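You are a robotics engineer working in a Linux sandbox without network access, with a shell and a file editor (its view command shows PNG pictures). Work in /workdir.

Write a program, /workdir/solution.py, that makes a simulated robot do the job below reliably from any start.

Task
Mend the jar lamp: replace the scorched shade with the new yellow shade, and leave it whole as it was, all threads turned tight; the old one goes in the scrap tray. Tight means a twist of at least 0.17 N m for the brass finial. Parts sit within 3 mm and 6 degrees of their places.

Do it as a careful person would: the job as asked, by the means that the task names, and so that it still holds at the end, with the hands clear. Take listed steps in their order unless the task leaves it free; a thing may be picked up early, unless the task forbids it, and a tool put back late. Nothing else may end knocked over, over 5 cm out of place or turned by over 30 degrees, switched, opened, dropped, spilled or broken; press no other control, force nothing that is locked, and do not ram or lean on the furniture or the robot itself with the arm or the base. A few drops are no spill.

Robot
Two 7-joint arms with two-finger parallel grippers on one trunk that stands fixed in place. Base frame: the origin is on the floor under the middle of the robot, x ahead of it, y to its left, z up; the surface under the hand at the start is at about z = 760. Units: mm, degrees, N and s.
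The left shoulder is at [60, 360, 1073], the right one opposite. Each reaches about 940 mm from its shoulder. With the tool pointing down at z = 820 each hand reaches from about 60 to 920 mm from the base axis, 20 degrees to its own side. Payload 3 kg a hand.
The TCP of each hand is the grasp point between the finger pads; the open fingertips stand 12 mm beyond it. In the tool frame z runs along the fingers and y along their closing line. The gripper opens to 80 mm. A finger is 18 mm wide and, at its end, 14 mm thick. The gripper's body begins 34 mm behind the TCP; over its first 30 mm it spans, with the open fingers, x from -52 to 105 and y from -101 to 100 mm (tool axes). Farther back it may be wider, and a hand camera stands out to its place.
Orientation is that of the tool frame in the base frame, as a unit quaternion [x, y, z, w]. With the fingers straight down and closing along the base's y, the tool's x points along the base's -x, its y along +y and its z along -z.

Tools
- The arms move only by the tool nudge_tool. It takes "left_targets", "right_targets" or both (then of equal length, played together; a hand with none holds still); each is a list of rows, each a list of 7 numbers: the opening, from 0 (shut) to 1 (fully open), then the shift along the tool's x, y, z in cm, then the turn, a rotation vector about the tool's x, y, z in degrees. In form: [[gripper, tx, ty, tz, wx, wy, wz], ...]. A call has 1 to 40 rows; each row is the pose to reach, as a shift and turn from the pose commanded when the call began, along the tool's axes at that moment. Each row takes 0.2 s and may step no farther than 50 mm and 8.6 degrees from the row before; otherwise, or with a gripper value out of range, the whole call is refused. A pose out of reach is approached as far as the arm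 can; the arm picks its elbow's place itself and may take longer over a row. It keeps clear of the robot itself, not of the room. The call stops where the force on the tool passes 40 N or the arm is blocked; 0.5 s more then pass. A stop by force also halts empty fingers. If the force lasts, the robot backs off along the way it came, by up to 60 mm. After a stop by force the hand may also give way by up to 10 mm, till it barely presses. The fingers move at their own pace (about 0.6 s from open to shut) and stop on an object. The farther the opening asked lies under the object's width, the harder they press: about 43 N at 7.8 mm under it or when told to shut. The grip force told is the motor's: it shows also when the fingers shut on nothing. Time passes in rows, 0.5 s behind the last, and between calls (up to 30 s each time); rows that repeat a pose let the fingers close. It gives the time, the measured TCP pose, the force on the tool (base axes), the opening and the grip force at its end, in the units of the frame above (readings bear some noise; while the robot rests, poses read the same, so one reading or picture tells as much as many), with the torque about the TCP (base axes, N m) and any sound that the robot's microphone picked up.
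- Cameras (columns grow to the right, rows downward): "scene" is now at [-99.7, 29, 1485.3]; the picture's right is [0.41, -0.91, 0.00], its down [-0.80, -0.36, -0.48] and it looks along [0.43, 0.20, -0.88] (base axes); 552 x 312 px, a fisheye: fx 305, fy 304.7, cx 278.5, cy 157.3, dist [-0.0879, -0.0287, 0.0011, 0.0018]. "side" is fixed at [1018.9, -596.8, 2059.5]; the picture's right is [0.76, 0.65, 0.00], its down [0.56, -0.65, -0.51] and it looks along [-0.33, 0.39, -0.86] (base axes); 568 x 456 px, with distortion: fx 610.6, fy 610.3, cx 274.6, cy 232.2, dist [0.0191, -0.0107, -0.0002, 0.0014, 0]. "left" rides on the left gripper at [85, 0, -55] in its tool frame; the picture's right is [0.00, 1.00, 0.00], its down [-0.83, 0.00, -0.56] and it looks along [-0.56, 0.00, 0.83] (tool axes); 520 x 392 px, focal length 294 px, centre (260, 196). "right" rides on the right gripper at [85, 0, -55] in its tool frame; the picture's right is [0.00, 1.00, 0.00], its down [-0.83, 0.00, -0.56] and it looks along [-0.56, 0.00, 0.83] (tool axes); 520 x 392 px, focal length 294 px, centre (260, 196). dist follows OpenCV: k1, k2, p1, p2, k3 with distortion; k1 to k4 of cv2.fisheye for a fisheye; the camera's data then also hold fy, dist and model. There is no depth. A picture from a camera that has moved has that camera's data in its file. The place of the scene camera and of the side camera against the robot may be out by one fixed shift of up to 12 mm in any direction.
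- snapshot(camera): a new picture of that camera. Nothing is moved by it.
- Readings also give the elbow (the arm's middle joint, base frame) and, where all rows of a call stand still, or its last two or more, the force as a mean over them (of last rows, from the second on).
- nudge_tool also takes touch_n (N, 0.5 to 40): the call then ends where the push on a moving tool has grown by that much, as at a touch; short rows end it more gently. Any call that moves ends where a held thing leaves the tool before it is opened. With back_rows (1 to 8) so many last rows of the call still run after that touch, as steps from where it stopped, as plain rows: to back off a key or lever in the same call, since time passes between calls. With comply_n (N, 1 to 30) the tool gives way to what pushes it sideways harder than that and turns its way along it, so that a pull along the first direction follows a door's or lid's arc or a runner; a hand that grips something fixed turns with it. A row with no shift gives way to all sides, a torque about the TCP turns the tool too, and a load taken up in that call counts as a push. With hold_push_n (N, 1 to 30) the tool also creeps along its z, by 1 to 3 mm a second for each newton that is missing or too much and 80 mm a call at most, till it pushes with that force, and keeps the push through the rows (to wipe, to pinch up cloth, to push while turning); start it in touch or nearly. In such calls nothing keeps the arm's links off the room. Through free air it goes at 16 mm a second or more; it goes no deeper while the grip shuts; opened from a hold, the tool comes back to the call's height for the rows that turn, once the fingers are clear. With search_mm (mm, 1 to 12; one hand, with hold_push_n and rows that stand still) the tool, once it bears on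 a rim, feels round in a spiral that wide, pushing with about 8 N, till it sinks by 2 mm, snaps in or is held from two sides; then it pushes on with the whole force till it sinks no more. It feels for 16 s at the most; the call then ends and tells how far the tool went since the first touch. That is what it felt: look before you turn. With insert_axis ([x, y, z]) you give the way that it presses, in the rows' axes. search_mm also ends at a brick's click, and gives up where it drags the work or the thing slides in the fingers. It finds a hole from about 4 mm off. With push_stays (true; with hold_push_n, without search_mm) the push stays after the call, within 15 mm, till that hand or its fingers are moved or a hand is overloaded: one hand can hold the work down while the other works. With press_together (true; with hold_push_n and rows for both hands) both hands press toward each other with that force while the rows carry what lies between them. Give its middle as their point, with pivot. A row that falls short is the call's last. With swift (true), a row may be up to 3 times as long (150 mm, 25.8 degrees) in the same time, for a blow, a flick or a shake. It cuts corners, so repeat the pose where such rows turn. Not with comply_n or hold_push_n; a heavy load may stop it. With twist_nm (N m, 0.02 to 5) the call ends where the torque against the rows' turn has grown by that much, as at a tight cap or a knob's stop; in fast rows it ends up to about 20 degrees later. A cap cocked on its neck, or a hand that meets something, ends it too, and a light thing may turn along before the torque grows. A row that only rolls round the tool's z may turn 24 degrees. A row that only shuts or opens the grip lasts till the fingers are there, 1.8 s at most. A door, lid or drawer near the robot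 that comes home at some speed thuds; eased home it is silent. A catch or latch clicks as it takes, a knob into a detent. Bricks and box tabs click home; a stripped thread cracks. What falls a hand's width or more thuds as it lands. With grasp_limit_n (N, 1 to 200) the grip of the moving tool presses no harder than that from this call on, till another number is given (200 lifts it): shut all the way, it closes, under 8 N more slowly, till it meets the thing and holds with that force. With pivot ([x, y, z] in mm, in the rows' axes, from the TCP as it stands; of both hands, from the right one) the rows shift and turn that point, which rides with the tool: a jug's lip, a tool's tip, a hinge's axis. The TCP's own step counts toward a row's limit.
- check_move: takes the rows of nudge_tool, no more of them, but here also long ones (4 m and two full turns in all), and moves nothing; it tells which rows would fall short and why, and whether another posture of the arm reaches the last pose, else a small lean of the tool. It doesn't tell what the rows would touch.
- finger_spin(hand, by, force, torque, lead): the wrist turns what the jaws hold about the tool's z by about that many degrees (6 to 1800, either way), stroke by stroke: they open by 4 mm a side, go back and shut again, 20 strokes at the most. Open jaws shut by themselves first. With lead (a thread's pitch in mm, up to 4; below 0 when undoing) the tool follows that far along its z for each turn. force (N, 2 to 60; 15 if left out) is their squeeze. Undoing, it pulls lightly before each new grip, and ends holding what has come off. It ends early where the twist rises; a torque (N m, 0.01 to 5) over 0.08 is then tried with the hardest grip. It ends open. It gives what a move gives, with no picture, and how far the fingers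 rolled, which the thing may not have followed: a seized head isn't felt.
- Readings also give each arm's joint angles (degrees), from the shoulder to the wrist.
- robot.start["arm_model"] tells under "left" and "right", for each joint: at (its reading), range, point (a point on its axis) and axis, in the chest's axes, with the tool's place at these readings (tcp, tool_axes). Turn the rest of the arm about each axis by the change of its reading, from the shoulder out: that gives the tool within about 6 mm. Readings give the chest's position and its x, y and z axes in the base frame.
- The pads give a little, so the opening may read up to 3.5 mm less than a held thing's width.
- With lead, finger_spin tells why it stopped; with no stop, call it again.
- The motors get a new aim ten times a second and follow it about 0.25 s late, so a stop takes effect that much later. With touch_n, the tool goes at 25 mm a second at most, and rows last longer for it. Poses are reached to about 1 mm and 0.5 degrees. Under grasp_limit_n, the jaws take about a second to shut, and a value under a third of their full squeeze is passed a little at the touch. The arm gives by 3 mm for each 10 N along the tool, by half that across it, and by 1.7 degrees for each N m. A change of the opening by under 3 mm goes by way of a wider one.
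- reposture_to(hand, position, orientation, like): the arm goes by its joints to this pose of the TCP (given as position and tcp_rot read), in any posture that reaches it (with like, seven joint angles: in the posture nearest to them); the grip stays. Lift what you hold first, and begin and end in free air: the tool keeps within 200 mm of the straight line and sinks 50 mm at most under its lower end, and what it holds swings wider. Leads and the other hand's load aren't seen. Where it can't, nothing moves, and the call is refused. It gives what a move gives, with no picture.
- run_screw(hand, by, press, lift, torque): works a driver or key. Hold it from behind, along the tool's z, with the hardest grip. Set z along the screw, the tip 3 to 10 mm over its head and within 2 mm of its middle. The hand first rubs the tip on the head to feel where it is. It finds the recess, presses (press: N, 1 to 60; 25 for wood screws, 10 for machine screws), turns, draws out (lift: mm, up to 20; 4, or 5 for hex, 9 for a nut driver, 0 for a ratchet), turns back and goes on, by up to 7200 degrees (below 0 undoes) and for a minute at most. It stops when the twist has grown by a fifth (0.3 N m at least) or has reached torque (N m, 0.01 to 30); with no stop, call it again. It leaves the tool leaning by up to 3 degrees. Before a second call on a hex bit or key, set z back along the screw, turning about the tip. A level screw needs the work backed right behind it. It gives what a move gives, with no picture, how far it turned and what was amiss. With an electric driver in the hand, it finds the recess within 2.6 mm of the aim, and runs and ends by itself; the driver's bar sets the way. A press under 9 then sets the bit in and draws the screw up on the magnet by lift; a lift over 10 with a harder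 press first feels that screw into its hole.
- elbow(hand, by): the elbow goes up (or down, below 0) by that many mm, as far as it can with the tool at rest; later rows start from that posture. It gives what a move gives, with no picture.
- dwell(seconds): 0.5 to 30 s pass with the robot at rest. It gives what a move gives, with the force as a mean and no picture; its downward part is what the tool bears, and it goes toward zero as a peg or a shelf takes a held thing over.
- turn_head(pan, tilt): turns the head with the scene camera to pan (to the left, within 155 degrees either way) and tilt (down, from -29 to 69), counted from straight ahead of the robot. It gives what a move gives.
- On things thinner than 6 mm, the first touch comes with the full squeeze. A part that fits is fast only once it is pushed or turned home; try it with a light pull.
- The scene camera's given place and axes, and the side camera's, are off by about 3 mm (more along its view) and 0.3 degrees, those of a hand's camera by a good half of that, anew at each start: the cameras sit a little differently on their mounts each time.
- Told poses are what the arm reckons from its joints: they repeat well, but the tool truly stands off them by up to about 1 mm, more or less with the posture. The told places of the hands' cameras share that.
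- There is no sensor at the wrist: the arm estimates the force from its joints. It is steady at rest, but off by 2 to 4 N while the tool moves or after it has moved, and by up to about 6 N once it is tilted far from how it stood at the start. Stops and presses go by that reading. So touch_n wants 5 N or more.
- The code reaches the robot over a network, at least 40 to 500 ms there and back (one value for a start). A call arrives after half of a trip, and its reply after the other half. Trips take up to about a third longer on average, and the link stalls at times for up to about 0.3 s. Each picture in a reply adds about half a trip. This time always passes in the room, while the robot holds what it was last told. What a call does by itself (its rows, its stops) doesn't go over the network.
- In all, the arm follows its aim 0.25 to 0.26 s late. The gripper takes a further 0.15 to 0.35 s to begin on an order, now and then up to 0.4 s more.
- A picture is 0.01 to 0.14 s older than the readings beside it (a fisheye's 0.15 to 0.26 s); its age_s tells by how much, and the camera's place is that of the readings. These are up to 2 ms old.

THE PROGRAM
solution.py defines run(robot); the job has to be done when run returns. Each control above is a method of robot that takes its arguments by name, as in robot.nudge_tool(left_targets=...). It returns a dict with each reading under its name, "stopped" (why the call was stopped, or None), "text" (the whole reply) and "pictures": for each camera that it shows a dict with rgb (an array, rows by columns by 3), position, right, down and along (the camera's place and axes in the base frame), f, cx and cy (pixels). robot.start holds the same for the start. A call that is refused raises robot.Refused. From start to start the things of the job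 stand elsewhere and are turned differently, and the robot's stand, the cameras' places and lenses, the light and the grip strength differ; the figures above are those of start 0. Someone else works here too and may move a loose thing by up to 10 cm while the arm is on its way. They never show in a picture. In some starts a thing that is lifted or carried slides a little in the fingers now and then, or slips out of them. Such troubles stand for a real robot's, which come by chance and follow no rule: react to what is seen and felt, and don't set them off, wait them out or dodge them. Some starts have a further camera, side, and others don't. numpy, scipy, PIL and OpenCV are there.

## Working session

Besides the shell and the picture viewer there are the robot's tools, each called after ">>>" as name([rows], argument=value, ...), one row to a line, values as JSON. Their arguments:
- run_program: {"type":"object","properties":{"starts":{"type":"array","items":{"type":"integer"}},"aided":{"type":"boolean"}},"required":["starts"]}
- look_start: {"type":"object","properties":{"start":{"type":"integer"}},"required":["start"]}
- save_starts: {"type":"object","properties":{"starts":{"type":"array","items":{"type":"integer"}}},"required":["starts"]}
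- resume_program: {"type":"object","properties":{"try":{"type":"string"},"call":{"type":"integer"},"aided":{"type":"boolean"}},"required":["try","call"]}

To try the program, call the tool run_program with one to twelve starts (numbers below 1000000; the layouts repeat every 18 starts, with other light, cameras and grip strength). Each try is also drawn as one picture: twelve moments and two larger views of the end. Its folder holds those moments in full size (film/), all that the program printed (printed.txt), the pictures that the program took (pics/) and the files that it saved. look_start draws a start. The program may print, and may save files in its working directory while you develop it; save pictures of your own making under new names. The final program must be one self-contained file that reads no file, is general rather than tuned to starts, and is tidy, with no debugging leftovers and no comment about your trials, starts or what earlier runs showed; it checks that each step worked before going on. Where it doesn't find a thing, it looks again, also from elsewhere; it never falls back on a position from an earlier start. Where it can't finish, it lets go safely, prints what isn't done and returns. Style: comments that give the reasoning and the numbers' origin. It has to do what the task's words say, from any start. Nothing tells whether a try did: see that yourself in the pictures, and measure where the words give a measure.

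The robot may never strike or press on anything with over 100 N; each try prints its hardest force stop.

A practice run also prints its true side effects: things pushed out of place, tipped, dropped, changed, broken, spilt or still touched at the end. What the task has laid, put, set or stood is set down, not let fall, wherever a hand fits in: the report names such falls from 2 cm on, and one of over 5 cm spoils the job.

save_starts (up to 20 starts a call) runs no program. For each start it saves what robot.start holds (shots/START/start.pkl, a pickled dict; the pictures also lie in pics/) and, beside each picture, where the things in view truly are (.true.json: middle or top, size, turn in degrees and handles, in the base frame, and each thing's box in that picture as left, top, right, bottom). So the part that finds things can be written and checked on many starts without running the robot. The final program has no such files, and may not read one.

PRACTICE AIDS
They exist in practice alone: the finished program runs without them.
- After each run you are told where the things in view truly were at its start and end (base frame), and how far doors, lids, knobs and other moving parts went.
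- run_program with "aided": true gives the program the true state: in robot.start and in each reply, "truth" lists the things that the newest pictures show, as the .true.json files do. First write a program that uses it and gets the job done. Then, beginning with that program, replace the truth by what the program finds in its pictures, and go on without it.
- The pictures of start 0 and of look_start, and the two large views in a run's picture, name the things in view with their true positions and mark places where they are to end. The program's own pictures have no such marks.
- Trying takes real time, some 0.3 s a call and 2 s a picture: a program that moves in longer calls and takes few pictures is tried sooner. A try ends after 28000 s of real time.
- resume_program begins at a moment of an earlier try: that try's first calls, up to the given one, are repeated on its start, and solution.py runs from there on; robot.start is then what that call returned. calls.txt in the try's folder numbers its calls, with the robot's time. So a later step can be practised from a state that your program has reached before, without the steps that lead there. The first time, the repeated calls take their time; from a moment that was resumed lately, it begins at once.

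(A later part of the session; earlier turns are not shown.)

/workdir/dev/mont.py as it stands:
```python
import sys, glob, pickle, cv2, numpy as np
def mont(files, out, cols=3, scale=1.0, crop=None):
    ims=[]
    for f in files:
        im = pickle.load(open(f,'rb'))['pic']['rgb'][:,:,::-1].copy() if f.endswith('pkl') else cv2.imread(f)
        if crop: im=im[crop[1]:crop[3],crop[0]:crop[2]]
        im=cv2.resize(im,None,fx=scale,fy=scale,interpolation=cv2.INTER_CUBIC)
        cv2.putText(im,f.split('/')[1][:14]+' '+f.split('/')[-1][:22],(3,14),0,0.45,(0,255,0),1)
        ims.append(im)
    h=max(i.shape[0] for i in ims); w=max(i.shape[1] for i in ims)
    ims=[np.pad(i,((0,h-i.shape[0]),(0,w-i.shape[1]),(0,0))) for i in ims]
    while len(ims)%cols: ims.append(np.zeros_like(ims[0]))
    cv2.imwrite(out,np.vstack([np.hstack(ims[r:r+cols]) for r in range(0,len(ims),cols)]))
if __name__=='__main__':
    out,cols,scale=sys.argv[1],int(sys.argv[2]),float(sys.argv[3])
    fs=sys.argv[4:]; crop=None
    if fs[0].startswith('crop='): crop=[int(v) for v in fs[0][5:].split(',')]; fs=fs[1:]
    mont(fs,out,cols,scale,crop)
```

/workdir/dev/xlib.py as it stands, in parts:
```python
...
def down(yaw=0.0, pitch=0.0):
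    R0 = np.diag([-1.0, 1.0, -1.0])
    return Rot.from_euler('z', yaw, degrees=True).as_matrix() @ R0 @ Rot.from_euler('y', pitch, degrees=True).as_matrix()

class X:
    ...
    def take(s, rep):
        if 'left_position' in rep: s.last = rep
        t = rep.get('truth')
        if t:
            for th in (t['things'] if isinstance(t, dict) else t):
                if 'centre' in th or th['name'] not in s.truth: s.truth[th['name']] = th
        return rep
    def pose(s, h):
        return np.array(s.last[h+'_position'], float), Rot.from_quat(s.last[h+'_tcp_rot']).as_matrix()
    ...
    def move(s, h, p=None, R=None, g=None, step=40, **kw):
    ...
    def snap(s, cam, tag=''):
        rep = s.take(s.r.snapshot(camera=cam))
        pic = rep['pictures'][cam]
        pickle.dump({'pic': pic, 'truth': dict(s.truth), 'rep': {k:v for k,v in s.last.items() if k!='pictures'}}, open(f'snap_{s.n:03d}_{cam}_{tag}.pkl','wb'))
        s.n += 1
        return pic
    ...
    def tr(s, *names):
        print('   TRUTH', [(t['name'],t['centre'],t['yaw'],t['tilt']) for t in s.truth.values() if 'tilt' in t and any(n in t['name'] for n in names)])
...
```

```bash
cd /workdir; cat > dev/e6.py <<'EOF'
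def regrip(x,h,name,z):
    t=x.truth[name]; c=np.array(t['centre']); 
    if t['tilt']>3: return False
    yaw=(t['yaw']+90+60)%120-60; a=np.radians(yaw); u=np.array([np.cos(a),np.sin(a),0])
    p=c+u*45+[0,0,40]
    x.move(h,p+[0,0,40],down(yaw),g=0.3); x.move(h,p,step=10); x.move(h,g=0.0,grasp_limit_n=30)
    return True
def run(robot):
    x = X(robot); x.grip['left']=0.0; x.grip['right']=0.3
    x.snap('right'); x.snap('left')
    for h,name in (('left','yellow shade'),('right','scorched shade')):
        if h=='right': regrip(x,h,name,0)
        p,R = x.pose(h)
        for k in range(16):
            rep = x.move(h, p+[0,0,120 if k%2==0 else 30], step=25)
            if rep['stopped'] or rep[h+'_gripper_width']<1:
                x.move(h,p+[0,0,120]); x.snap(h); x.tr(name)
                if not regrip(x,h,name,0): break
                p,R = x.pose(h)
            elif k%4==3: x.snap(h); x.tr(name)
EOF
cat dev/xlib.py dev/e6.py > solution.py
```

```text
(no output)
```

>>> resume_program(try="005_start0", call=67, aided=true)

```text
start 0: the program ran to its end; ended at 327 s after 45 calls; force stops 0; side effects: rp old is still touched; rp shade is still touched; picture: runs/009_start0/film.png
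truly, at the start (base frame, mm): blue jar lamp middle [601.0, -41.0, 849.0], turned -105.0 degrees; yellow shade middle [648.0, 373.0, 805.0], turned -134.0 degrees; brass finial middle [601.0, -41.0, 944.0], turned -105.0 degrees; scorched shade middle [601.0, -41.0, 890.0], turned -105.0 degrees; scrap tray top [611.0, -317.0, 764.0], turned -84.0 degrees; scrap tray middle [611.0, -317.0, 780.0], turned -84.0 degrees
truly, at the end (base frame, mm): blue jar lamp middle [601.0, -41.0, 849.0], turned -105.0 degrees; yellow shade middle [648.0, 372.0, 835.0], turned -134.0 degrees; brass finial middle [500.0, -129.0, 777.0], turned -102.0 degrees; scorched shade middle [614.0, -318.0, 836.0], turned -105.0 degrees; scrap tray top [611.0, -317.0, 764.0], turned -84.0 degrees; scrap tray middle [611.0, -317.0, 780.0], turned -84.0 degrees; clothes peg middle [814.0, -330.0, 765.0], turned 60.0 degrees; peg lever middle [821.0, -330.0, 765.0], turned to -0.0 degrees (shut 0.0, open 15.0); double-sided tape roll middle [850.0, 420.0, 766.0], turned -90.0 degrees; tucking tool middle [836.0, 219.0, 765.0], turned -65.0 degrees; clothes peg middle [819.0, -175.0, 765.0], turned 78.0 degrees; peg lever middle [826.0, -173.0, 765.0], turned to -0.0 degrees (shut 0.0, open 15.0); glue dish middle [860.0, -470.0, 777.0], turned -90.0 degrees; peg lever middle [888.0, -211.0, 765.0], turned to -0.0 degrees (shut 0.0, open 15.0); peg lever middle [896.0, -216.0, 774.0], turned to -0.0 degrees (shut 0.0, open 15.0); clothes peg middle [890.0, -211.0, 774.0], turned 22.0 degrees
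truly, parts that move: peg lever turns from 0 (shut) to 15 (open) degrees: -0 at the start, -0 to -0 on the way, -0 at the end; peg lever turns from 0 (shut) to 15 (open) degrees: -0 at the start, -0 to -0 on the way, -0 at the end; peg lever turns from 0 (shut) to 15 (open) degrees: -0 at the start, -0 to -0 on the way, -0 at the end; peg lever turns from 0 (shut) to 15 (open) degrees: -0 at the start, -0 to -0 on the way, -0 at the end
08] w 3.0 26.8 stop None t 307.5 [] j [-16.3, 24.6, 19.6, 117.4, -12.6, 39.7, 26.3]
   TRUTH [('scorched shade', [614.0, -318.0, 836.0], -105.0, 3)]
move right [ 654.4 -329.   968.8] err [0.5 0.  0.4] 0.0 F [0.6, -1.9, 1.8] T [0.11, -0.03, -0.1] w 3.0 26.7 stop None t 309.1 [] j [-17.6, 15.6, 21.6, 115.2, -7.3, 50.3, 22.9]
move right [ 654.4 -329.   878.8] err [-0.5 -0.3 -0.1] 0.26 F [-0.8, -1.6, 2.2] T [0.15, -0.02, 0.06] w 3.0 26.3 stop None t 310.7 [] j [-15.3, 24.4, 18.6, 117.5, -11.8, 39.8, 25.9]
move right [ 654.4 -329.   968.8] err [-0.1  0.   0. ] 0.0 F [0.3, -0.8, 1.7] T [-0.11, 0.03, -0.03] w 3.0 26.2 stop None t 312.3 [] j [-16.6, 15.4, 20.5, 115.2, -6.9, 50.4, 22.6]
move right [ 654.4 -329.   878.8] err [ 0.3 -0.4 -0.4] 0.0 F [-0.1, -1.7, 2.6] T [0.13, -0.1, 0.04] w 3.0 26.9 stop None t 313.9 [] j [-16.5, 24.7, 19.9, 117.3, -12.7, 40.0, 26.4]
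   TRUTH [('scorched shade', [614.0, -318.0, 836.0], -105.0, 3)]
move right [ 654.4 -329.   968.8] err [-0.1  0.7  0.4] 0.0 F [-0.2, -0.3, 1.2] T [-0.07, -0.11, -0.02] w 3.0 27.3 stop None t 315.5 [] j [-17.8, 15.6, 21.9, 115.2, -7.4, 50.5, 23.0]
move right [ 654.4 -329.   878.8] err [ 0.  -0.2 -0.1] 0.0 F [-1.4, 0.1, 0.9] T [-0.04, -0.27, 0.1] w 3.0 26.5 stop None t 317.1 [] j [-15.5, 24.5, 18.9, 117.4, -12.0, 39.9, 26.0]
move right [ 654.4 -329.   968.8] err [0.3 0.2 0.7] 0.0 F [0.4, -0.6, 0.5] T [-0.05, 0.06, 0.05] w 3.0 26.8 stop None t 318.7 [] j [-16.8, 15.5, 20.7, 115.1, -7.0, 50.6, 22.7]
move right [ 654.4 -329.   878.8] err [ 0.1  0.  -0.8] 0.0 F [-2.5, -0.3, -0.2] T [0.0, -0.19, -0.03] w 3.0 26.8 stop None t 320.2 [] j [-16.5, 24.7, 19.9, 117.4, -12.7, 39.9, 26.5]
   TRUTH [('scorched shade', [613.0, -318.0, 836.0], -105.0, 3)]
move right [ 654.4 -329.   968.8] err [-0.4  0.1  0.2] 0.0 F [0.2, -2.0, 1.2] T [0.15, 0.08, 0.07] w 3.0 26.7 stop None t 321.9 [] j [-17.9, 15.5, 21.9, 115.2, -7.4, 50.5, 23.0]
move right [ 654.4 -329.   878.8] err [ 0.1 -0.4 -0.1] 0.0 F [1.6, -1.5, 0.9] T [0.06, 0.04, 0.1] w 3.0 26.4 stop None t 323.5 [] j [-15.5, 24.5, 18.9, 117.4, -12.0, 39.9, 26.0]
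move right [ 654.4 -329.   968.8] err [-0.4  0.   0.9] 0.0 F [0.2, -2.5, -0.2] T [0.27, -0.03, -0.06] w 3.0 27.0 stop None t 325.1 [] j [-16.8, 15.4, 20.8, 115.2, -6.9, 50.5, 22.7]
move right [ 654.4 -329.   878.8] err [ 0.4 -0.1 -0.5] 0.0 F [-1.0, -0.8, 1.5] T [0.01, -0.13, 0.11] w 3.0 26.0 stop None t 326.6 [] j [-16.7, 24.8, 20.0, 117.3, -12.8, 40.0, 26.6]
   TRUTH [('scorched shade', [614.0, -318.0, 836.0], -105.0, 3)]
```

```bash
cd /workdir; sed 's/err.*\] w / w /; s/\[\] j.*//' runs/009_start0/printed.txt | cut -c1-150
```

```text
move left [680.2 341.9 965. ]  w 3.0 26.7 stop None t 270.8 
move left [680.2 341.9 875. ]  w 3.0 26.0 stop None t 272.4 
move left [680.2 341.9 965. ]  w 3.0 27.0 stop None t 273.9 
move left [680.2 341.9 875. ]  w 3.0 26.4 stop None t 275.5 
   TRUTH [('yellow shade', [648.0, 373.0, 834.0], -134.0, 0)]
move left [680.2 341.9 965. ]  w 3.0 26.0 stop None t 277.2 
move left [680.2 341.9 875. ]  w 3.0 26.2 stop None t 278.7 
move left [680.2 341.9 965. ]  w 3.0 26.5 stop None t 280.3 
move left [680.2 341.9 875. ]  w 3.0 26.5 stop None t 281.9 
   TRUTH [('yellow shade', [648.0, 373.0, 835.0], -134.0, 0)]
move left [680.2 341.9 965. ]  w 3.0 25.9 stop None t 283.6 
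move left [680.2 341.9 875. ]  w 3.0 26.6 stop None t 285.1 
move left [680.2 341.9 965. ]  w 3.0 26.8 stop None t 286.7 
move left [680.2 341.9 875. ]  w 3.0 26.5 stop None t 288.3 
   TRUTH [('yellow shade', [648.0, 373.0, 835.0], -134.0, 0)]
move left [680.2 341.9 965. ]  w 3.0 26.2 stop None t 290.0 
move left [680.2 341.9 875. ]  w 3.0 26.1 stop None t 291.6 
move left [680.2 341.9 965. ]  w 3.0 26.3 stop None t 293.1 
move left [680.2 341.9 875. ]  w 3.0 26.3 stop None t 294.7 
   TRUTH [('yellow shade', [648.0, 373.0, 835.0], -134.0, 0)]
move right [ 654.5 -328.6  889. ]  w 24.0 0.1 stop None t 296.2 
move right [ 654.5 -328.6  849. ]  w 24.0 0.0 stop None t 297.9 
move right [ 654.3 -328.9  848.9]  w 3.0 26.6 stop None t 301.0 
move right [ 654.4 -329.   968.8]  w 3.0 26.4 stop None t 302.8 
move right [ 654.4 -329.   878.8]  w 3.0 26.6 stop None t 304.3 
move right [ 654.4 -329.   968.8]  w 3.0 26.7 stop None t 305.9 
move right [ 654.4 -329.   878.8]  w 3.0 26.8 stop None t 307.5 
   TRUTH [('scorched shade', [614.0, -318.0, 836.0], -105.0, 3)]
move right [ 654.4 -329.   968.8]  w 3.0 26.7 stop None t 309.1 
move right [ 654.4 -329.   878.8]  w 3.0 26.3 stop None t 310.7 
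move right [ 654.4 -329.   968.8]  w 3.0 26.2 stop None t 312.3 
move right [ 654.4 -329.   878.8]  w 3.0 26.9 stop None t 313.9 
   TRUTH [('scorched shade', [614.0, -318.0, 836.0], -105.0, 3)]
move right [ 654.4 -329.   968.8]  w 3.0 27.3 stop None t 315.5 
move right [ 654.4 -329.   878.8]  w 3.0 26.5 stop None t 317.1 
move right [ 654.4 -329.   968.8]  w 3.0 26.8 stop None t 318.7 
move right [ 654.4 -329.   878.8]  w 3.0 26.8 stop None t 320.2 
   TRUTH [('scorched shade', [613.0, -318.0, 836.0], -105.0, 3)]
move right [ 654.4 -329.   968.8]  w 3.0 26.7 stop None t 321.9 
move right [ 654.4 -329.   878.8]  w 3.0 26.4 stop None t 323.5 
move right [ 654.4 -329.   968.8]  w 3.0 27.0 stop None t 325.1 
move right [ 654.4 -329.   878.8]  w 3.0 26.0 stop None t 326.6 
   TRUTH [('scorched shade', [614.0, -318.0, 836.0], -105.0, 3)]
```

```bash
cd /workdir; tail -2 runs/006_start0/calls.txt; cat > dev/e4.py <<'EOF'
def run(robot):
    x = X(robot); x.grip['right']=0.55; x.grip['left']=0.0
    L = np.array([601,-41,0.])
    x.move('right', [500,-200,1000]); x.move('right', [450,-300,1100])
    a = np.radians(-15); u = np.array([np.cos(a), np.sin(a), 0])
    x.move('left', L+u*45+[0,0,1040], down(-15), step=20); x.snap('left'); x.tr('yel')
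    x.move('left', L+u*45+[0,0,985], step=15); x.snap('left'); x.tr('yel')
    x.move('left', L+u*45+[0,0,965], step=10); x.snap('left'); x.tr('yel')
    x.move('left', L+u*45+[0,0,949], step=10); x.snap('left'); x.tr('yel')
    x.move('left', L+u*45+[0,0,927], touch_n=5, step=2); x.snap('left'); x.tr('yel', 'lamp')
    x.move('left', g=0.3); x.move('left'); x.snap('left'); x.tr('yel')
    x.move('left', L+u*45+[0,0,1000]); x.snap('left'); x.tr('yel')
    x.move('left', [500,350,1100], down())
    x.move('right', [502,-194,1000], down(60), g=0.55)
    x.move('right', [502,-194,850]); x.snap('right'); x.tr('fin')
    F = np.array(x.truth['brass finial']['centre'])
    x.move('right', F+[0,0,6], touch_n=6); x.snap('right')
    x.move('right', g=0.0, grasp_limit_n=30); x.move('right'); x.snap('right'); x.tr('fin')
    x.move('right', F+[0,0,220], step=20)
    x.move('right', [601,-41,1000], down(), step=20); x.snap('right'); x.tr('fin')
    x.move('right', [601,-41,968], step=10); x.snap('right'); x.tr('fin')
    x.move('right', [601,-41,950], touch_n=5, step=2); x.snap('right'); x.tr('fin','lamp')
EOF
cat dev/xlib.py dev/e4.py > solution.py
```

```text
88 286.3 s nudge_tool
89 286.4 s snapshot
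```

>>> resume_program(try="006_start0", call=88, aided=true)

```text
start 0: the program ran to its end; ended at 330 s after 33 calls; force stops 0; side effects: none; picture: runs/010_start0/film.png
truly, at the start (base frame, mm): blue jar lamp middle [601.0, -41.0, 849.0], turned -105.0 degrees; yellow shade middle [648.0, 373.0, 805.0], turned -134.0 degrees; brass finial middle [601.0, -41.0, 944.0], turned -105.0 degrees; scorched shade middle [601.0, -41.0, 890.0], turned -105.0 degrees; scrap tray top [611.0, -317.0, 764.0], turned -84.0 degrees; scrap tray middle [611.0, -317.0, 780.0], turned -84.0 degrees
truly, at the end (base frame, mm): blue jar lamp middle [601.0, -41.0, 849.0], turned -105.0 degrees; yellow shade middle [601.0, -41.0, 890.0], turned -105.0 degrees; brass finial middle [502.0, -194.0, 777.0], turned -108.0 degrees; scorched shade middle [613.0, -320.0, 809.0], turned -105.0 degrees; scrap tray top [611.0, -317.0, 764.0], turned -84.0 degrees; clothes peg middle [819.0, -175.0, 765.0], turned 78.0 degrees; peg lever middle [826.0, -173.0, 765.0], turned to -0.0 degrees (shut 0.0, open 15.0); scrap tray middle [611.0, -317.0, 780.0], turned -84.0 degrees; clothes peg middle [957.0, -39.0, 910.0], turned 16.0 degrees; peg lever middle [898.0, -128.0, 765.0], turned to -0.0 degrees (shut 0.0, open 15.0); clothes peg middle [898.0, -121.0, 765.0], turned -31.0 degrees; peg lever middle [962.0, -44.0, 907.0], turned to 7.3 degrees (shut 0.0, open 15.0); clothes peg middle [953.0, -28.0, 846.0], turned 19.0 degrees; peg lever middle [958.0, -34.0, 847.0], turned to 7.3 degrees (shut 0.0, open 15.0); clothes peg middle [884.0, -205.0, 765.0], turned 1.0 degrees; clothes peg middle [890.0, -211.0, 774.0], turned 22.0 degrees
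truly, parts that move: peg lever turns from 0 (shut) to 15 (open) degrees: -0 at the start, -0 to -0 on the way, -0 at the end; peg lever turns from 0 (shut) to 15 (open) degrees: -0 at the start, -0 to -0 on the way, -0 at the end; peg lever turns from 0 (shut) to 15 (open) degrees: -0 at the start, -0 to -0 on the way, -0 at the end; peg lever turns from 0 (shut) to 15 (open) degrees: -0 at the start, -0 to -0 on the way, -0 at the end; peg lever turns from 0 (shut) to 15 (open) degrees: 7.3 at the start, 7.3 to 7.3 on the way, 7.3 at the end; peg lever turns from 0 (shut) to 15 (open) degrees: 7.3 at the start, 7.3 to 7.3 on the way, 7.3 at the end; peg lever turns from 0 (shut) to 15 (open) degrees: -0 at the start, -0 to -0 on the way, -0 at the end
9, 80.6, -7.3, 66.1, 24.0]
   TRUTH [('yellow shade', [601.0, -41.0, 890.0], -105.0, 0)]
move left [ 500  350 1100] err [ 0.1 -0.3  0.8] 0.34 F [-0.1, -0.1, 0.3] T [-0.07, -0.02, -0.04] w 24.0 0.1 stop None t 308.8 [] j [4.5, -20.0, -2.9, 135.4, -1.3, 64.4, 2.2]
move right [ 502 -194 1000] err [0.1 0.  0.7] 0.15 F [-0.5, -1.4, 1.6] T [0.02, -0.1, -0.04] w 44.0 0.1 stop None t 311.2 [] j [-1.6, -8.1, 22.1, 138.4, 3.9, 49.3, -42.2]
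move right [ 502 -194  850] err [-0.3 -0.3 -1. ] 0.16 F [0.1, -1.2, 1.0] T [0.04, 0.0, 0.08] w 44.0 0.1 stop None t 312.8 [] j [-0.7, 12.2, 20.0, 142.8, -9.5, 26.2, -32.4]
   TRUTH [('brass finial', [502.0, -194.0, 777.0], -108.0, 0)]
move right [ 502. -194.  783.] err [ 0.5  0.3 25.3] 0.0 F [0.5, -0.2, 1.7] T [-0.08, 0.06, -0.04] w 44.0 0.1 stop stopped in row 2 (right hand): the force on the tool changed by as much as was asked; the commanded pose now lies on the row's line, as far along as the tool got t 315.4 [] j [1.9, 18.9, 16.4, 141.7, -15.0, 20.9, -28.3]
move right [ 502.5 -193.7  808.3] err [0.1 0.3 0.4] 0.0 F [0.1, 0.6, 1.6] T [-0.05, -0.01, 0.04] w 0.0 23.8 stop None t 318.3 [] j [1.8, 18.9, 16.4, 141.6, -15.0, 20.9, -28.3]
move right [ 502.6 -193.4  808.7] err [0. 0. 0.] 0.0 F [0.2, 0.7, 1.7] T [-0.06, 0.02, 0.06] w 0.0 23.3 stop None t 319.3 [] j [1.8, 18.9, 16.4, 141.6, -15.0, 20.9, -28.3]
   TRUTH [('brass finial', [502.0, -194.0, 777.0], -108.0, 0)]
move right [ 502. -194.  997.] err [-0.8 -0.2  0.2] 0.0 F [-1.8, -2.7, 2.5] T [0.14, -0.18, 0.0] w 0.0 22.9 stop None t 322.2 [] j [-1.5, -7.9, 21.9, 138.9, 3.9, 48.6, -42.1]
move right [ 601  -41 1000] err [-0.1  0.6 -0.4] 0.32 F [-0.1, -2.6, 0.5] T [0.21, -0.06, 0.0] w 0.0 23.3 stop None t 324.9 [] j [9.4, 19.1, 23.2, 105.6, -9.0, 57.3, 36.2]
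   TRUTH [('brass finial', [502.0, -194.0, 777.0], -108.0, 0)]
move right [601 -41 968] err [ 0.1 -0.1  0.5] 0.16 F [-0.9, -1.0, 2.4] T [0.04, -0.05, 0.1] w 0.0 23.5 stop None t 326.6 [] j [9.9, 21.3, 22.5, 107.3, -10.1, 53.5, 36.8]
   TRUTH [('brass finial', [502.0, -194.0, 777.0], -108.0, 0)]
move right [601 -41 950] err [ 0.5 -0.2  1. ] 0.0 F [0.8, -1.2, 1.7] T [0.09, 0.06, 0.15] w 0.0 23.7 stop stopped in row 11 (right hand): the force on the tool changed by as much as was asked; the commanded pose now lies on the row's line, as far along as the tool got t 329.6 [] j [10.2, 22.8, 22.1, 107.9, -10.9, 51.5, 37.3]
   TRUTH [('blue jar lamp', [601.0, -41.0, 849.0], -105.0, 0), ('brass finial', [502.0, -194.0, 777.0], -108.0, 0)]
```

```bash
cd /workdir; sed 's/\[\] j.*//' runs/010_start0/printed.txt | cut -c1-190; python3 dev/mont.py v/a.png 4 0.9 $(ls runs/010_start0/snap*.pkl | head -16); tail -3 runs/010_start0/calls.txt
```

```text
move right [ 500 -200 1000] err [ 0.7 -1.  -0.4] 0.0 F [-0.6, -1.1, 0.9] T [0.04, -0.05, 0.02] w 44.0 0.1 stop None t 288.1 
move right [ 450 -300 1100] err [-0.2  0.5  0.2] 0.0 F [1.1, -2.1, 1.0] T [0.13, 0.18, -0.01] w 44.0 0.0 stop None t 289.8 
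move left [ 644.5  -52.6 1040. ] err [ 0.5  0.2 -0.3] 0.06 F [-0.6, -0.4, -0.4] T [-0.01, 0.11, 0.04] w 3.0 26.6 stop None t 294.6 
   TRUTH [('yellow shade', [602.0, -41.0, 1000.0], -105.0, 0)]
move left [644.5 -52.6 985. ] err [ 0.3 -0.8  0.1] 0.0 F [0.3, 0.4, -0.7] T [-0.09, 0.1, 0.16] w 3.0 26.4 stop None t 296.2 
   TRUTH [('yellow shade', [602.0, -42.0, 945.0], -105.0, 0)]
move left [644.5 -52.6 965. ] err [ 0.5  0.2 -0.1] 0.0 F [-0.7, 0.2, 0.4] T [-0.04, 0.02, 0.15] w 3.0 26.5 stop None t 297.7 
   TRUTH [('yellow shade', [602.0, -41.0, 925.0], -105.0, 0)]
move left [644.5 -52.6 949. ] err [0.  0.1 0.1] 0.0 F [-0.3, 0.2, -0.5] T [-0.1, -0.01, -0.07] w 3.0 26.4 stop None t 299.0 
   TRUTH [('yellow shade', [601.0, -41.0, 909.0], -105.0, 0)]
move left [644.5 -52.6 927. ] err [0.1 0.3 2.9] 0.11 F [0.5, -0.4, 1.0] T [0.0, 0.05, 0.15] w 3.0 26.6 stop stopped in row 13 (left hand): the force on the tool changed by as much as was ask
   TRUTH [('blue jar lamp', [601.0, -41.0, 849.0], -105.0, 0), ('yellow shade', [600.0, -41.0, 891.0], -105.0, 1)]
move left [644.6 -52.3 929.9] err [0.  0.  0.3] 0.0 F [-0.3, -0.8, 1.0] T [-0.01, 0.09, -0.02] w 24.0 0.1 stop None t 303.5 
move left [644.6 -52.3 930.2] err [ 0.   0.  -0.1] 0.0 F [-0.2, -0.1, 0.9] T [-0.06, 0.12, -0.04] w 24.0 0.0 stop None t 304.5 
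   TRUTH [('yellow shade', [601.0, -41.0, 890.0], -105.0, 0)]
move left [ 644.5  -52.6 1000. ] err [-0.3  0.1  0. ] 0.0 F [0.2, -0.2, 1.0] T [0.15, -0.05, -0.03] w 24.0 0.1 stop None t 305.8 
   TRUTH [('yellow shade', [601.0, -41.0, 890.0], -105.0, 0)]
move left [ 500  350 1100] err [ 0.1 -0.3  0.8] 0.34 F [-0.1, -0.1, 0.3] T [-0.07, -0.02, -0.04] w 24.0 0.1 stop None t 308.8 
move right [ 502 -194 1000] err [0.1 0.  0.7] 0.15 F [-0.5, -1.4, 1.6] T [0.02, -0.1, -0.04] w 44.0 0.1 stop None t 311.2 
move right [ 502 -194  850] err [-0.3 -0.3 -1. ] 0.16 F [0.1, -1.2, 1.0] T [0.04, 0.0, 0.08] w 44.0 0.1 stop None t 312.8 
   TRUTH [('brass finial', [502.0, -194.0, 777.0], -108.0, 0)]
move right [ 502. -194.  783.] err [ 0.5  0.3 25.3] 0.0 F [0.5, -0.2, 1.7] T [-0.08, 0.06, -0.04] w 44.0 0.1 stop stopped in row 2 (right hand): the force on the tool changed by as much as w
move right [ 502.5 -193.7  808.3] err [0.1 0.3 0.4] 0.0 F [0.1, 0.6, 1.6] T [-0.05, -0.01, 0.04] w 0.0 23.8 stop None t 318.3 
move right [ 502.6 -193.4  808.7] err [0. 0. 0.] 0.0 F [0.2, 0.7, 1.7] T [-0.06, 0.02, 0.06] w 0.0 23.3 stop None t 319.3 
   TRUTH [('brass finial', [502.0, -194.0, 777.0], -108.0, 0)]
move right [ 502. -194.  997.] err [-0.8 -0.2  0.2] 0.0 F [-1.8, -2.7, 2.5] T [0.14, -0.18, 0.0] w 0.0 22.9 stop None t 322.2 
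move right [ 601  -41 1000] err [-0.1  0.6 -0.4] 0.32 F [-0.1, -2.6, 0.5] T [0.21, -0.06, 0.0] w 0.0 23.3 stop None t 324.9 
   TRUTH [('brass finial', [502.0, -194.0, 777.0], -108.0, 0)]
move right [601 -41 968] err [ 0.1 -0.1  0.5] 0.16 F [-0.9, -1.0, 2.4] T [0.04, -0.05, 0.1] w 0.0 23.5 stop None t 326.6 
   TRUTH [('brass finial', [502.0, -194.0, 777.0], -108.0, 0)]
move right [601 -41 950] err [ 0.5 -0.2  1. ] 0.0 F [0.8, -1.2, 1.7] T [0.09, 0.06, 0.15] w 0.0 23.7 stop stopped in row 11 (right hand): the force on the tool changed by as much as was aske
   TRUTH [('blue jar lamp', [601.0, -41.0, 849.0], -105.0, 0), ('brass finial', [502.0, -194.0, 777.0], -108.0, 0)]
119 326.7 s snapshot
120 329.6 s nudge_tool
121 329.6 s snapshot
```

View /workdir/v/a.png

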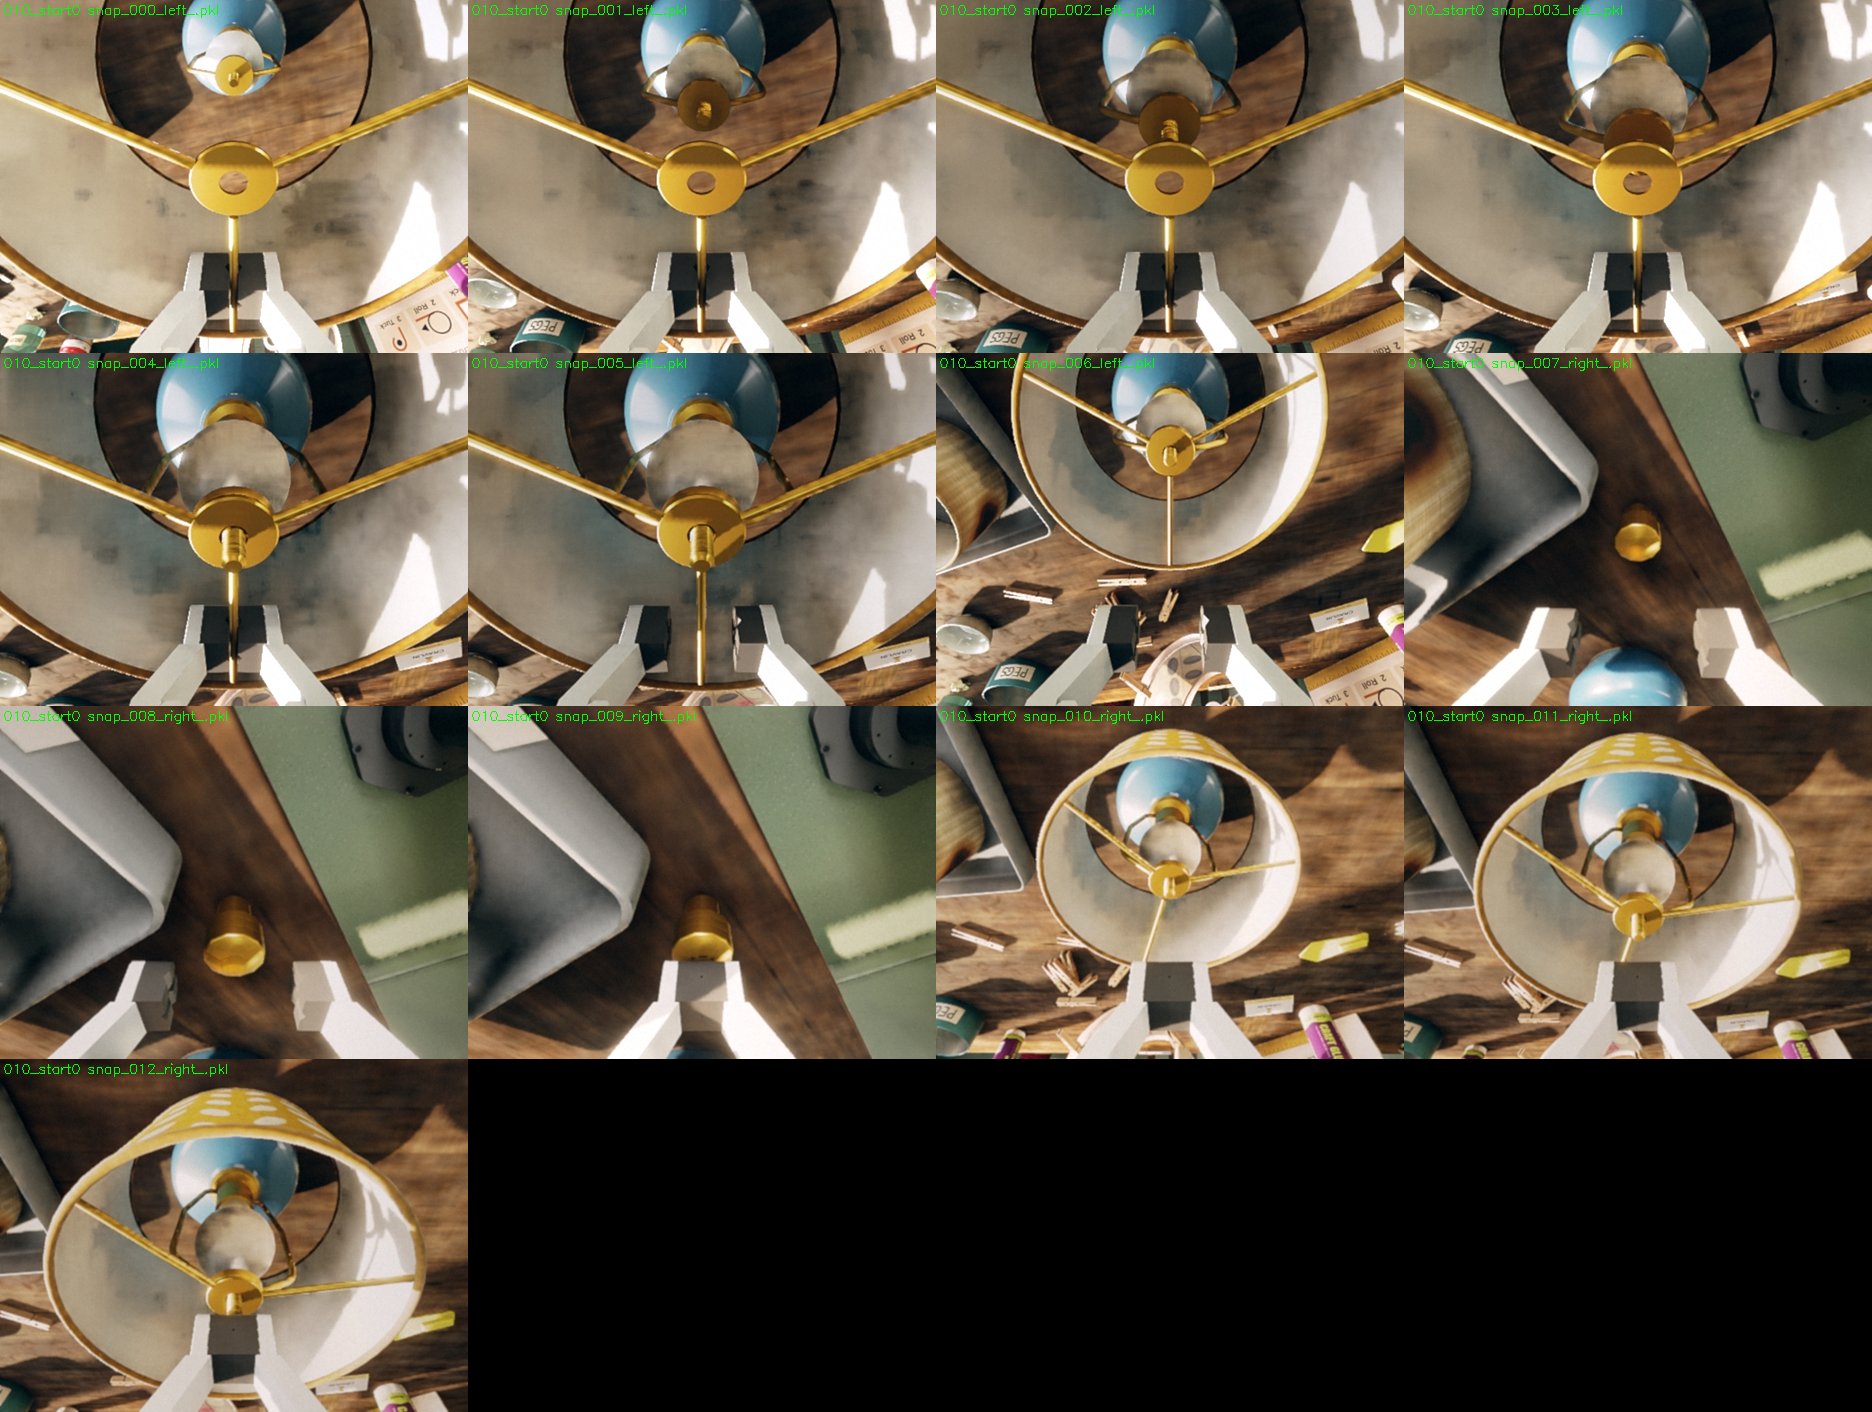

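```bash
cd /workdir; grep -n "308.8" runs/010_start0/calls.txt; cat > dev/e4.py <<'EOF'
def short(rep):
    print('\n'.join(l for l in rep['text'].split('\n') if not l.startswith(('left_','chest','head'))))
def run(robot):
    x = X(robot); x.grip['right']=0.55; x.grip['left']=0.3
    x.move('right', [502,-194,1000], down(0), g=0.55)
    x.move('right', [502,-194,850]); x.snap('right'); x.tr('fin')
    F = np.array(x.truth['brass finial']['centre'])
    x.move('right', F+[0,0,6], touch_n=6); x.snap('right')
    x.move('right', g=0.0, grasp_limit_n=30); x.snap('right'); x.tr('fin')
    x.move('right', F+[0,0,220], step=20)
    x.move('right', [601,-41,1000], down(), step=20); x.snap('right'); x.tr('fin')
    x.move('right', [601,-41,968], step=10); x.snap('right'); x.tr('fin')
    x.move('right', [601,-41,950], touch_n=5, step=2); x.snap('right'); x.tr('fin','lamp')
    for i in range(4):
        rep = x.take(robot.finger_spin(hand='right', by=900, force=20, lead=1.0, torque=0.25))
        short(rep)
        x.snap('right'); x.tr('fin','lamp','yel')
        if rep['stopped']: break
EOF
cat dev/xlib.py dev/e4.py > solution.py
```

```text
106:106 308.8 s nudge_tool
```

>>> resume_program(try="010_start0", call=106, aided=true)

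```text
start 0: the program ran to its end; ended at 331 s after 16 calls; force stops 0; side effects: none; picture: runs/011_start0/film.png
truly, at the start (base frame, mm): blue jar lamp middle [601.0, -41.0, 849.0], turned -105.0 degrees; yellow shade middle [648.0, 373.0, 805.0], turned -134.0 degrees; brass finial middle [601.0, -41.0, 944.0], turned -105.0 degrees; scorched shade middle [601.0, -41.0, 890.0], turned -105.0 degrees; scrap tray top [611.0, -317.0, 764.0], turned -84.0 degrees; scrap tray middle [611.0, -317.0, 780.0], turned -84.0 degrees
truly, at the end (base frame, mm): blue jar lamp middle [601.0, -41.0, 849.0], turned -105.0 degrees; yellow shade middle [670.0, 351.0, 805.0], turned -134.0 degrees; brass finial middle [502.0, -194.0, 777.0], turned -108.0 degrees; scorched shade middle [611.0, -317.0, 809.0], turned -105.0 degrees; scrap tray top [611.0, -317.0, 764.0], turned -84.0 degrees; clothes peg middle [819.0, -175.0, 765.0], turned 78.0 degrees; peg lever middle [826.0, -173.0, 765.0], turned to -0.0 degrees (shut 0.0, open 15.0); scrap tray middle [611.0, -317.0, 780.0], turned -84.0 degrees; clothes peg middle [957.0, -39.0, 910.0], turned 16.0 degrees; peg lever middle [898.0, -128.0, 765.0], turned to -0.0 degrees (shut 0.0, open 15.0); clothes peg middle [898.0, -121.0, 765.0], turned -31.0 degrees; peg lever middle [962.0, -44.0, 907.0], turned to 7.3 degrees (shut 0.0, open 15.0); clothes peg middle [953.0, -28.0, 846.0], turned 19.0 degrees; peg lever middle [958.0, -34.0, 847.0], turned to 7.3 degrees (shut 0.0, open 15.0); clothes peg middle [884.0, -205.0, 765.0], turned 1.0 degrees; clothes peg middle [890.0, -211.0, 774.0], turned 22.0 degrees
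truly, parts that move: peg lever turns from 0 (shut) to 15 (open) degrees: -0 at the start, -0 to -0 on the way, -0 at the end; peg lever turns from 0 (shut) to 15 (open) degrees: -0 at the start, -0 to -0 on the way, -0 at the end; peg lever turns from 0 (shut) to 15 (open) degrees: -0 at the start, -0 to -0 on the way, -0 at the end; peg lever turns from 0 (shut) to 15 (open) degrees: 7.3 at the start, 7.3 to 7.3 on the way, 7.3 at the end; peg lever turns from 0 (shut) to 15 (open) degrees: 7.3 at the start, 7.3 to 7.3 on the way, 7.3 at the end; peg lever turns from 0 (shut) to 15 (open) degrees: -0 at the start, -0 to -0 on the way, -0 at the end; peg lever turns from 0 (shut) to 15 (open) degrees: -0 at the start, -0 to -0 on the way, -0 at the end
move right [ 502 -194 1000] err [ 0.  -0.6 -0.3] 0.28 F [-0.4, -1.5, 2.7] T [0.0, 0.01, 0.0] w 44.0 0.1 stop None t 311.8 [] j [-10.2, -8.8, 30.6, 138.7, 5.7, 49.0, 16.1]
move right [ 502 -194  850] err [-0.5  0.3 -0.1] 0.11 F [-1.7, -1.9, 2.1] T [0.13, -0.21, 0.04] w 44.0 0.0 stop None t 313.4 [] j [-8.5, 12.8, 27.3, 142.7, -13.6, 26.3, 30.3]
   TRUTH [('brass finial', [502.0, -194.0, 777.0], -108.0, 0)]
move right [ 502. -194.  783.] err [-0.8  0.8 29.2] 0.11 F [-0.3, -0.5, 3.4] T [-0.11, 0.03, 0.15] w 44.0 0.1 stop stopped in row 2 (right hand): the force on the tool changed by as much as was asked; the commanded pose now lies on the row's line, as far along as the tool got t 316.0 [] j [-4.9, 19.0, 22.5, 141.8, -20.4, 21.7, 35.3]
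move right [ 501.2 -193.2  812.2] err [ 0.1 -0.4  0. ] 0.62 F [0.0, 0.1, 1.6] T [-0.06, 0.04, 0.01] w 0.0 24.1 stop None t 318.5 [] j [-5.3, 19.1, 22.8, 141.8, -19.7, 21.6, 35.0]
   TRUTH [('brass finial', [502.0, -194.0, 777.0], -108.0, 0)]
move right [ 502. -194.  997.] err [-0.3  0.3 -0.3] 0.11 F [-0.9, -2.4, 3.4] T [0.17, -0.12, -0.1] w 0.0 24.5 stop None t 321.4 [] j [-9.4, -8.4, 29.8, 138.8, 5.7, 48.5, 16.5]
move right [ 601  -41 1000] err [ 0.   0.1 -1.1] 0.26 F [-0.3, -2.3, 1.8] T [0.08, -0.07, 0.04] w 0.0 24.8 stop None t 324.1 [] j [1.2, 20.6, 32.4, 105.6, -12.8, 57.6, 38.6]
   TRUTH [('brass finial', [502.0, -194.0, 777.0], -108.0, 0)]
move right [601 -41 968] err [0.  0.1 0.2] 0.0 F [-0.9, -1.0, 1.7] T [-0.03, -0.08, -0.04] w 0.0 24.7 stop None t 325.8 [] j [0.1, 23.4, 33.5, 107.0, -15.6, 54.2, 40.4]
   TRUTH [('brass finial', [502.0, -194.0, 777.0], -108.0, 0)]
move right [601 -41 950] err [0.3 0.1 1. ] 0.11 F [0.3, -2.4, 3.6] T [-0.01, 0.13, 0.01] w 0.0 24.7 stop None t 328.7 [] j [0.7, 24.8, 32.7, 107.7, -16.6, 52.3, 41.0]
   TRUTH [('blue jar lamp', [601.0, -41.0, 849.0], -105.0, 0), ('brass finial', [502.0, -194.0, 777.0], -108.0, 0)]
time: 330.9
right_position: [601.3, -40.9, 951.0]
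right_tcp_rot: [-0.002, 1.0, 0.0, -0.001]
right_force: [1.0, -1.7, 0.9]
right_mean force: [0.83, -1.89, 1.44]
right_torque: [0.01, 0.13, 0.05]
right_gripper_width: 0.0
right_grip_force: 24.8
right_joint angles: [0.7, 24.8, 32.7, 107.6, -16.6, 52.3, 41.0]
right_elbow: [255.0, -313.0, 1330.9]
fingers rolled: 0.0
strokes: 0
stopped: the jaws are shut, and hold nothing
   TRUTH [('blue jar lamp', [601.0, -41.0, 849.0], -105.0, 0), ('yellow shade', [670.0, 351.0, 805.0], -134.0, 0), ('brass finial', [502.0, -194.0, 777.0], -108.0, 0)]
```

```bash
cd /workdir; sed 's/\[\] j.*//' runs/011_start0/printed.txt | cut -c1-220; python3 dev/mont.py v/a.png 4 0.9 $(ls runs/011_start0/snap*.pkl | head -16); tail -12 runs/011_start0/calls.txt
```

```text
move right [ 502 -194 1000] err [ 0.  -0.6 -0.3] 0.28 F [-0.4, -1.5, 2.7] T [0.0, 0.01, 0.0] w 44.0 0.1 stop None t 311.8 
move right [ 502 -194  850] err [-0.5  0.3 -0.1] 0.11 F [-1.7, -1.9, 2.1] T [0.13, -0.21, 0.04] w 44.0 0.0 stop None t 313.4 
   TRUTH [('brass finial', [502.0, -194.0, 777.0], -108.0, 0)]
move right [ 502. -194.  783.] err [-0.8  0.8 29.2] 0.11 F [-0.3, -0.5, 3.4] T [-0.11, 0.03, 0.15] w 44.0 0.1 stop stopped in row 2 (right hand): the force on the tool changed by as much as was asked; the commanded pose 
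move right [ 501.2 -193.2  812.2] err [ 0.1 -0.4  0. ] 0.62 F [0.0, 0.1, 1.6] T [-0.06, 0.04, 0.01] w 0.0 24.1 stop None t 318.5 
   TRUTH [('brass finial', [502.0, -194.0, 777.0], -108.0, 0)]
move right [ 502. -194.  997.] err [-0.3  0.3 -0.3] 0.11 F [-0.9, -2.4, 3.4] T [0.17, -0.12, -0.1] w 0.0 24.5 stop None t 321.4 
move right [ 601  -41 1000] err [ 0.   0.1 -1.1] 0.26 F [-0.3, -2.3, 1.8] T [0.08, -0.07, 0.04] w 0.0 24.8 stop None t 324.1 
   TRUTH [('brass finial', [502.0, -194.0, 777.0], -108.0, 0)]
move right [601 -41 968] err [0.  0.1 0.2] 0.0 F [-0.9, -1.0, 1.7] T [-0.03, -0.08, -0.04] w 0.0 24.7 stop None t 325.8 
   TRUTH [('brass finial', [502.0, -194.0, 777.0], -108.0, 0)]
move right [601 -41 950] err [0.3 0.1 1. ] 0.11 F [0.3, -2.4, 3.6] T [-0.01, 0.13, 0.01] w 0.0 24.7 stop None t 328.7 
   TRUTH [('blue jar lamp', [601.0, -41.0, 849.0], -105.0, 0), ('brass finial', [502.0, -194.0, 777.0], -108.0, 0)]
time: 330.9
right_position: [601.3, -40.9, 951.0]
right_tcp_rot: [-0.002, 1.0, 0.0, -0.001]
right_force: [1.0, -1.7, 0.9]
right_mean force: [0.83, -1.89, 1.44]
right_torque: [0.01, 0.13, 0.05]
right_gripper_width: 0.0
right_grip_force: 24.8
right_joint angles: [0.7, 24.8, 32.7, 107.6, -16.6, 52.3, 41.0]
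right_elbow: [255.0, -313.0, 1330.9]
fingers rolled: 0.0
strokes: 0
stopped: the jaws are shut, and hold nothing
   TRUTH [('blue jar lamp', [601.0, -41.0, 849.0], -105.0, 0), ('yellow shade', [670.0, 351.0, 805.0], -134.0, 0), ('brass finial', [502.0, -194.0, 777.0], -108.0, 0)]
111 316.1 s snapshot
112 318.5 s nudge_tool
113 318.5 s snapshot
114 321.4 s nudge_tool
115 324.1 s nudge_tool
116 324.2 s snapshot
117 325.8 s nudge_tool
118 325.9 s snapshot
119 328.7 s nudge_tool
120 328.8 s snapshot
121 330.9 s finger_spin
122 330.9 s snapshot
```

View /workdir/v/a.png

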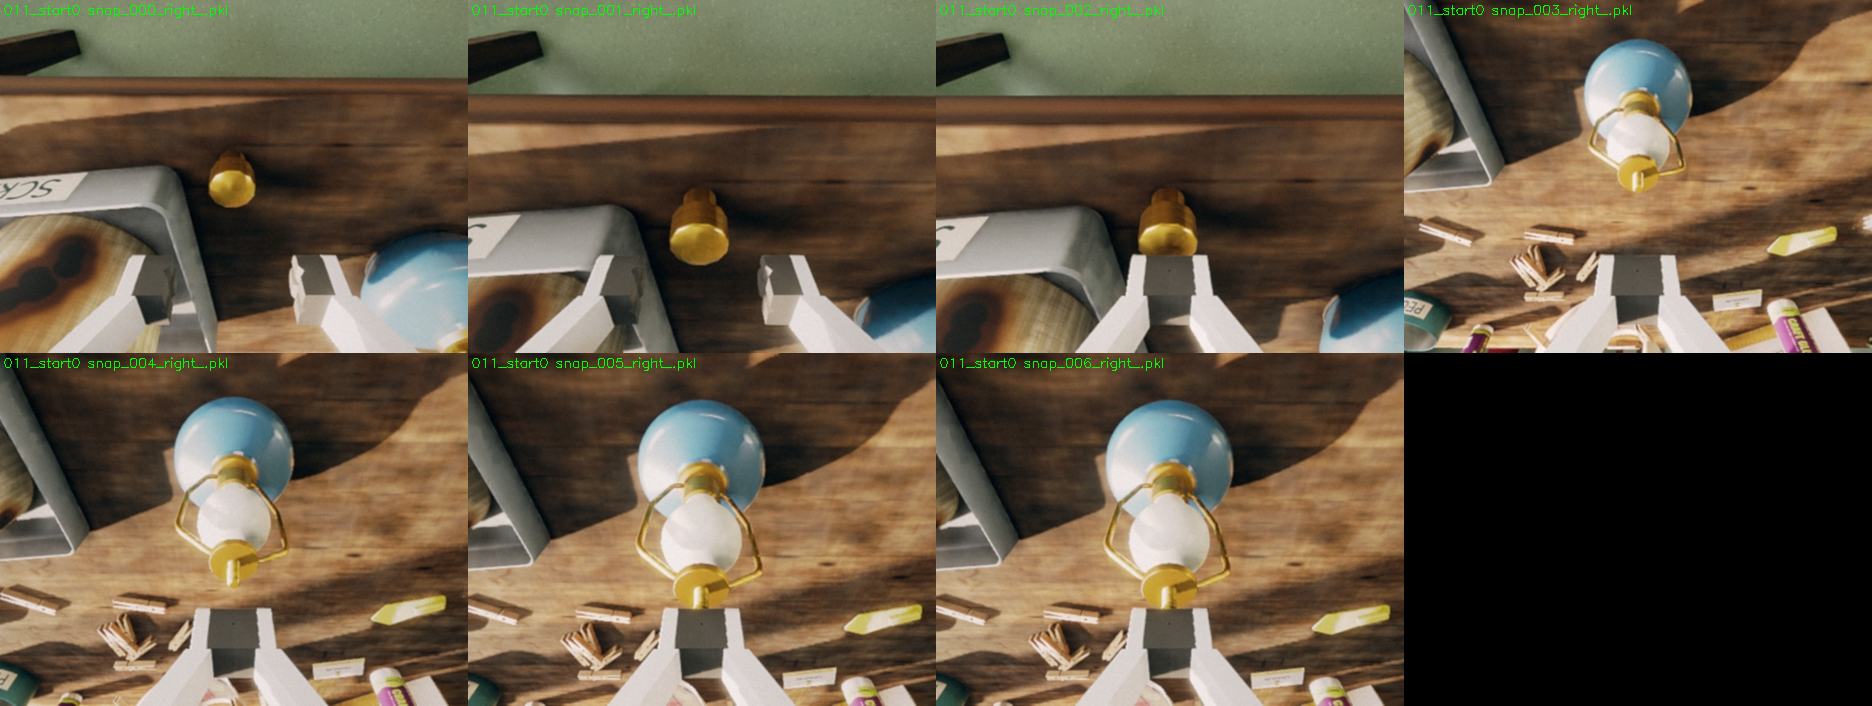

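```bash
cd /workdir; cat > dev/e4.py <<'EOF'
def short(rep):
    print('\n'.join(l for l in rep['text'].split('\n') if not l.startswith(('left_','chest','head','right_joint','right_elbow'))))
def run(robot):
    x = X(robot); x.grip['right']=0.55; x.grip['left']=0.3
    L = np.array([601,-41,0.])
    x.snap('left')
    Y = np.array(x.truth['yellow shade']['centre']); Y[2]=0
    a = np.radians(-44); u = np.array([np.cos(a), np.sin(a), 0])
    x.move('left', Y+u*45+[0,0,905], down(-44), g=0.3)
    x.move('left', Y+u*45+[0,0,845], step=15)
    x.move('left', g=0.0, grasp_limit_n=30)
    x.move('left', Y+u*45+[0,0,1040], step=20)
    a = np.radians(-15); u = np.array([np.cos(a), np.sin(a), 0])
    x.move('left', L+u*45+[0,0,1040], down(-15), step=20)
    x.move('left', L+u*45+[0,0,955], step=15); x.snap('left'); x.tr('yel')
    x.move('left', L+u*45+[0,0,927], touch_n=5, step=2)
    x.move('left', g=0.3)
    x.move('left', L+u*45+[0,0,1000]); x.snap('left'); x.tr('yel')
    x.move('left', [500,350,1100], down())
    x.move('right', [502,-194,1000], down(0), g=0.42)
    x.move('right', [502,-194,850]); x.snap('right'); x.tr('fin')
    F = np.array(x.truth['brass finial']['centre'])
    x.move('right', F+[0,3,6], touch_n=6)
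    x.move('right', g=0.0, grasp_limit_n=30); x.snap('right'); x.tr('fin')
    x.move('right', F+[0,0,220], step=20)
    x.move('right', [601,-41,1000], down(), step=20); x.snap('right'); x.tr('fin')
    x.move('right', [601,-41,968], step=10); x.snap('right'); x.tr('fin')
    x.move('right', [601,-41,950], touch_n=5, step=2); x.snap('right'); x.tr('fin','lamp')
    for i in range(4):
        rep = x.take(robot.finger_spin(hand='right', by=900, force=20, lead=1.0, torque=0.25))
        short(rep)
        x.snap('right'); x.tr('fin','lamp','yel')
        if rep['stopped']: break
EOF
cat dev/xlib.py dev/e4.py > solution.py
```

```text
(no output)
```

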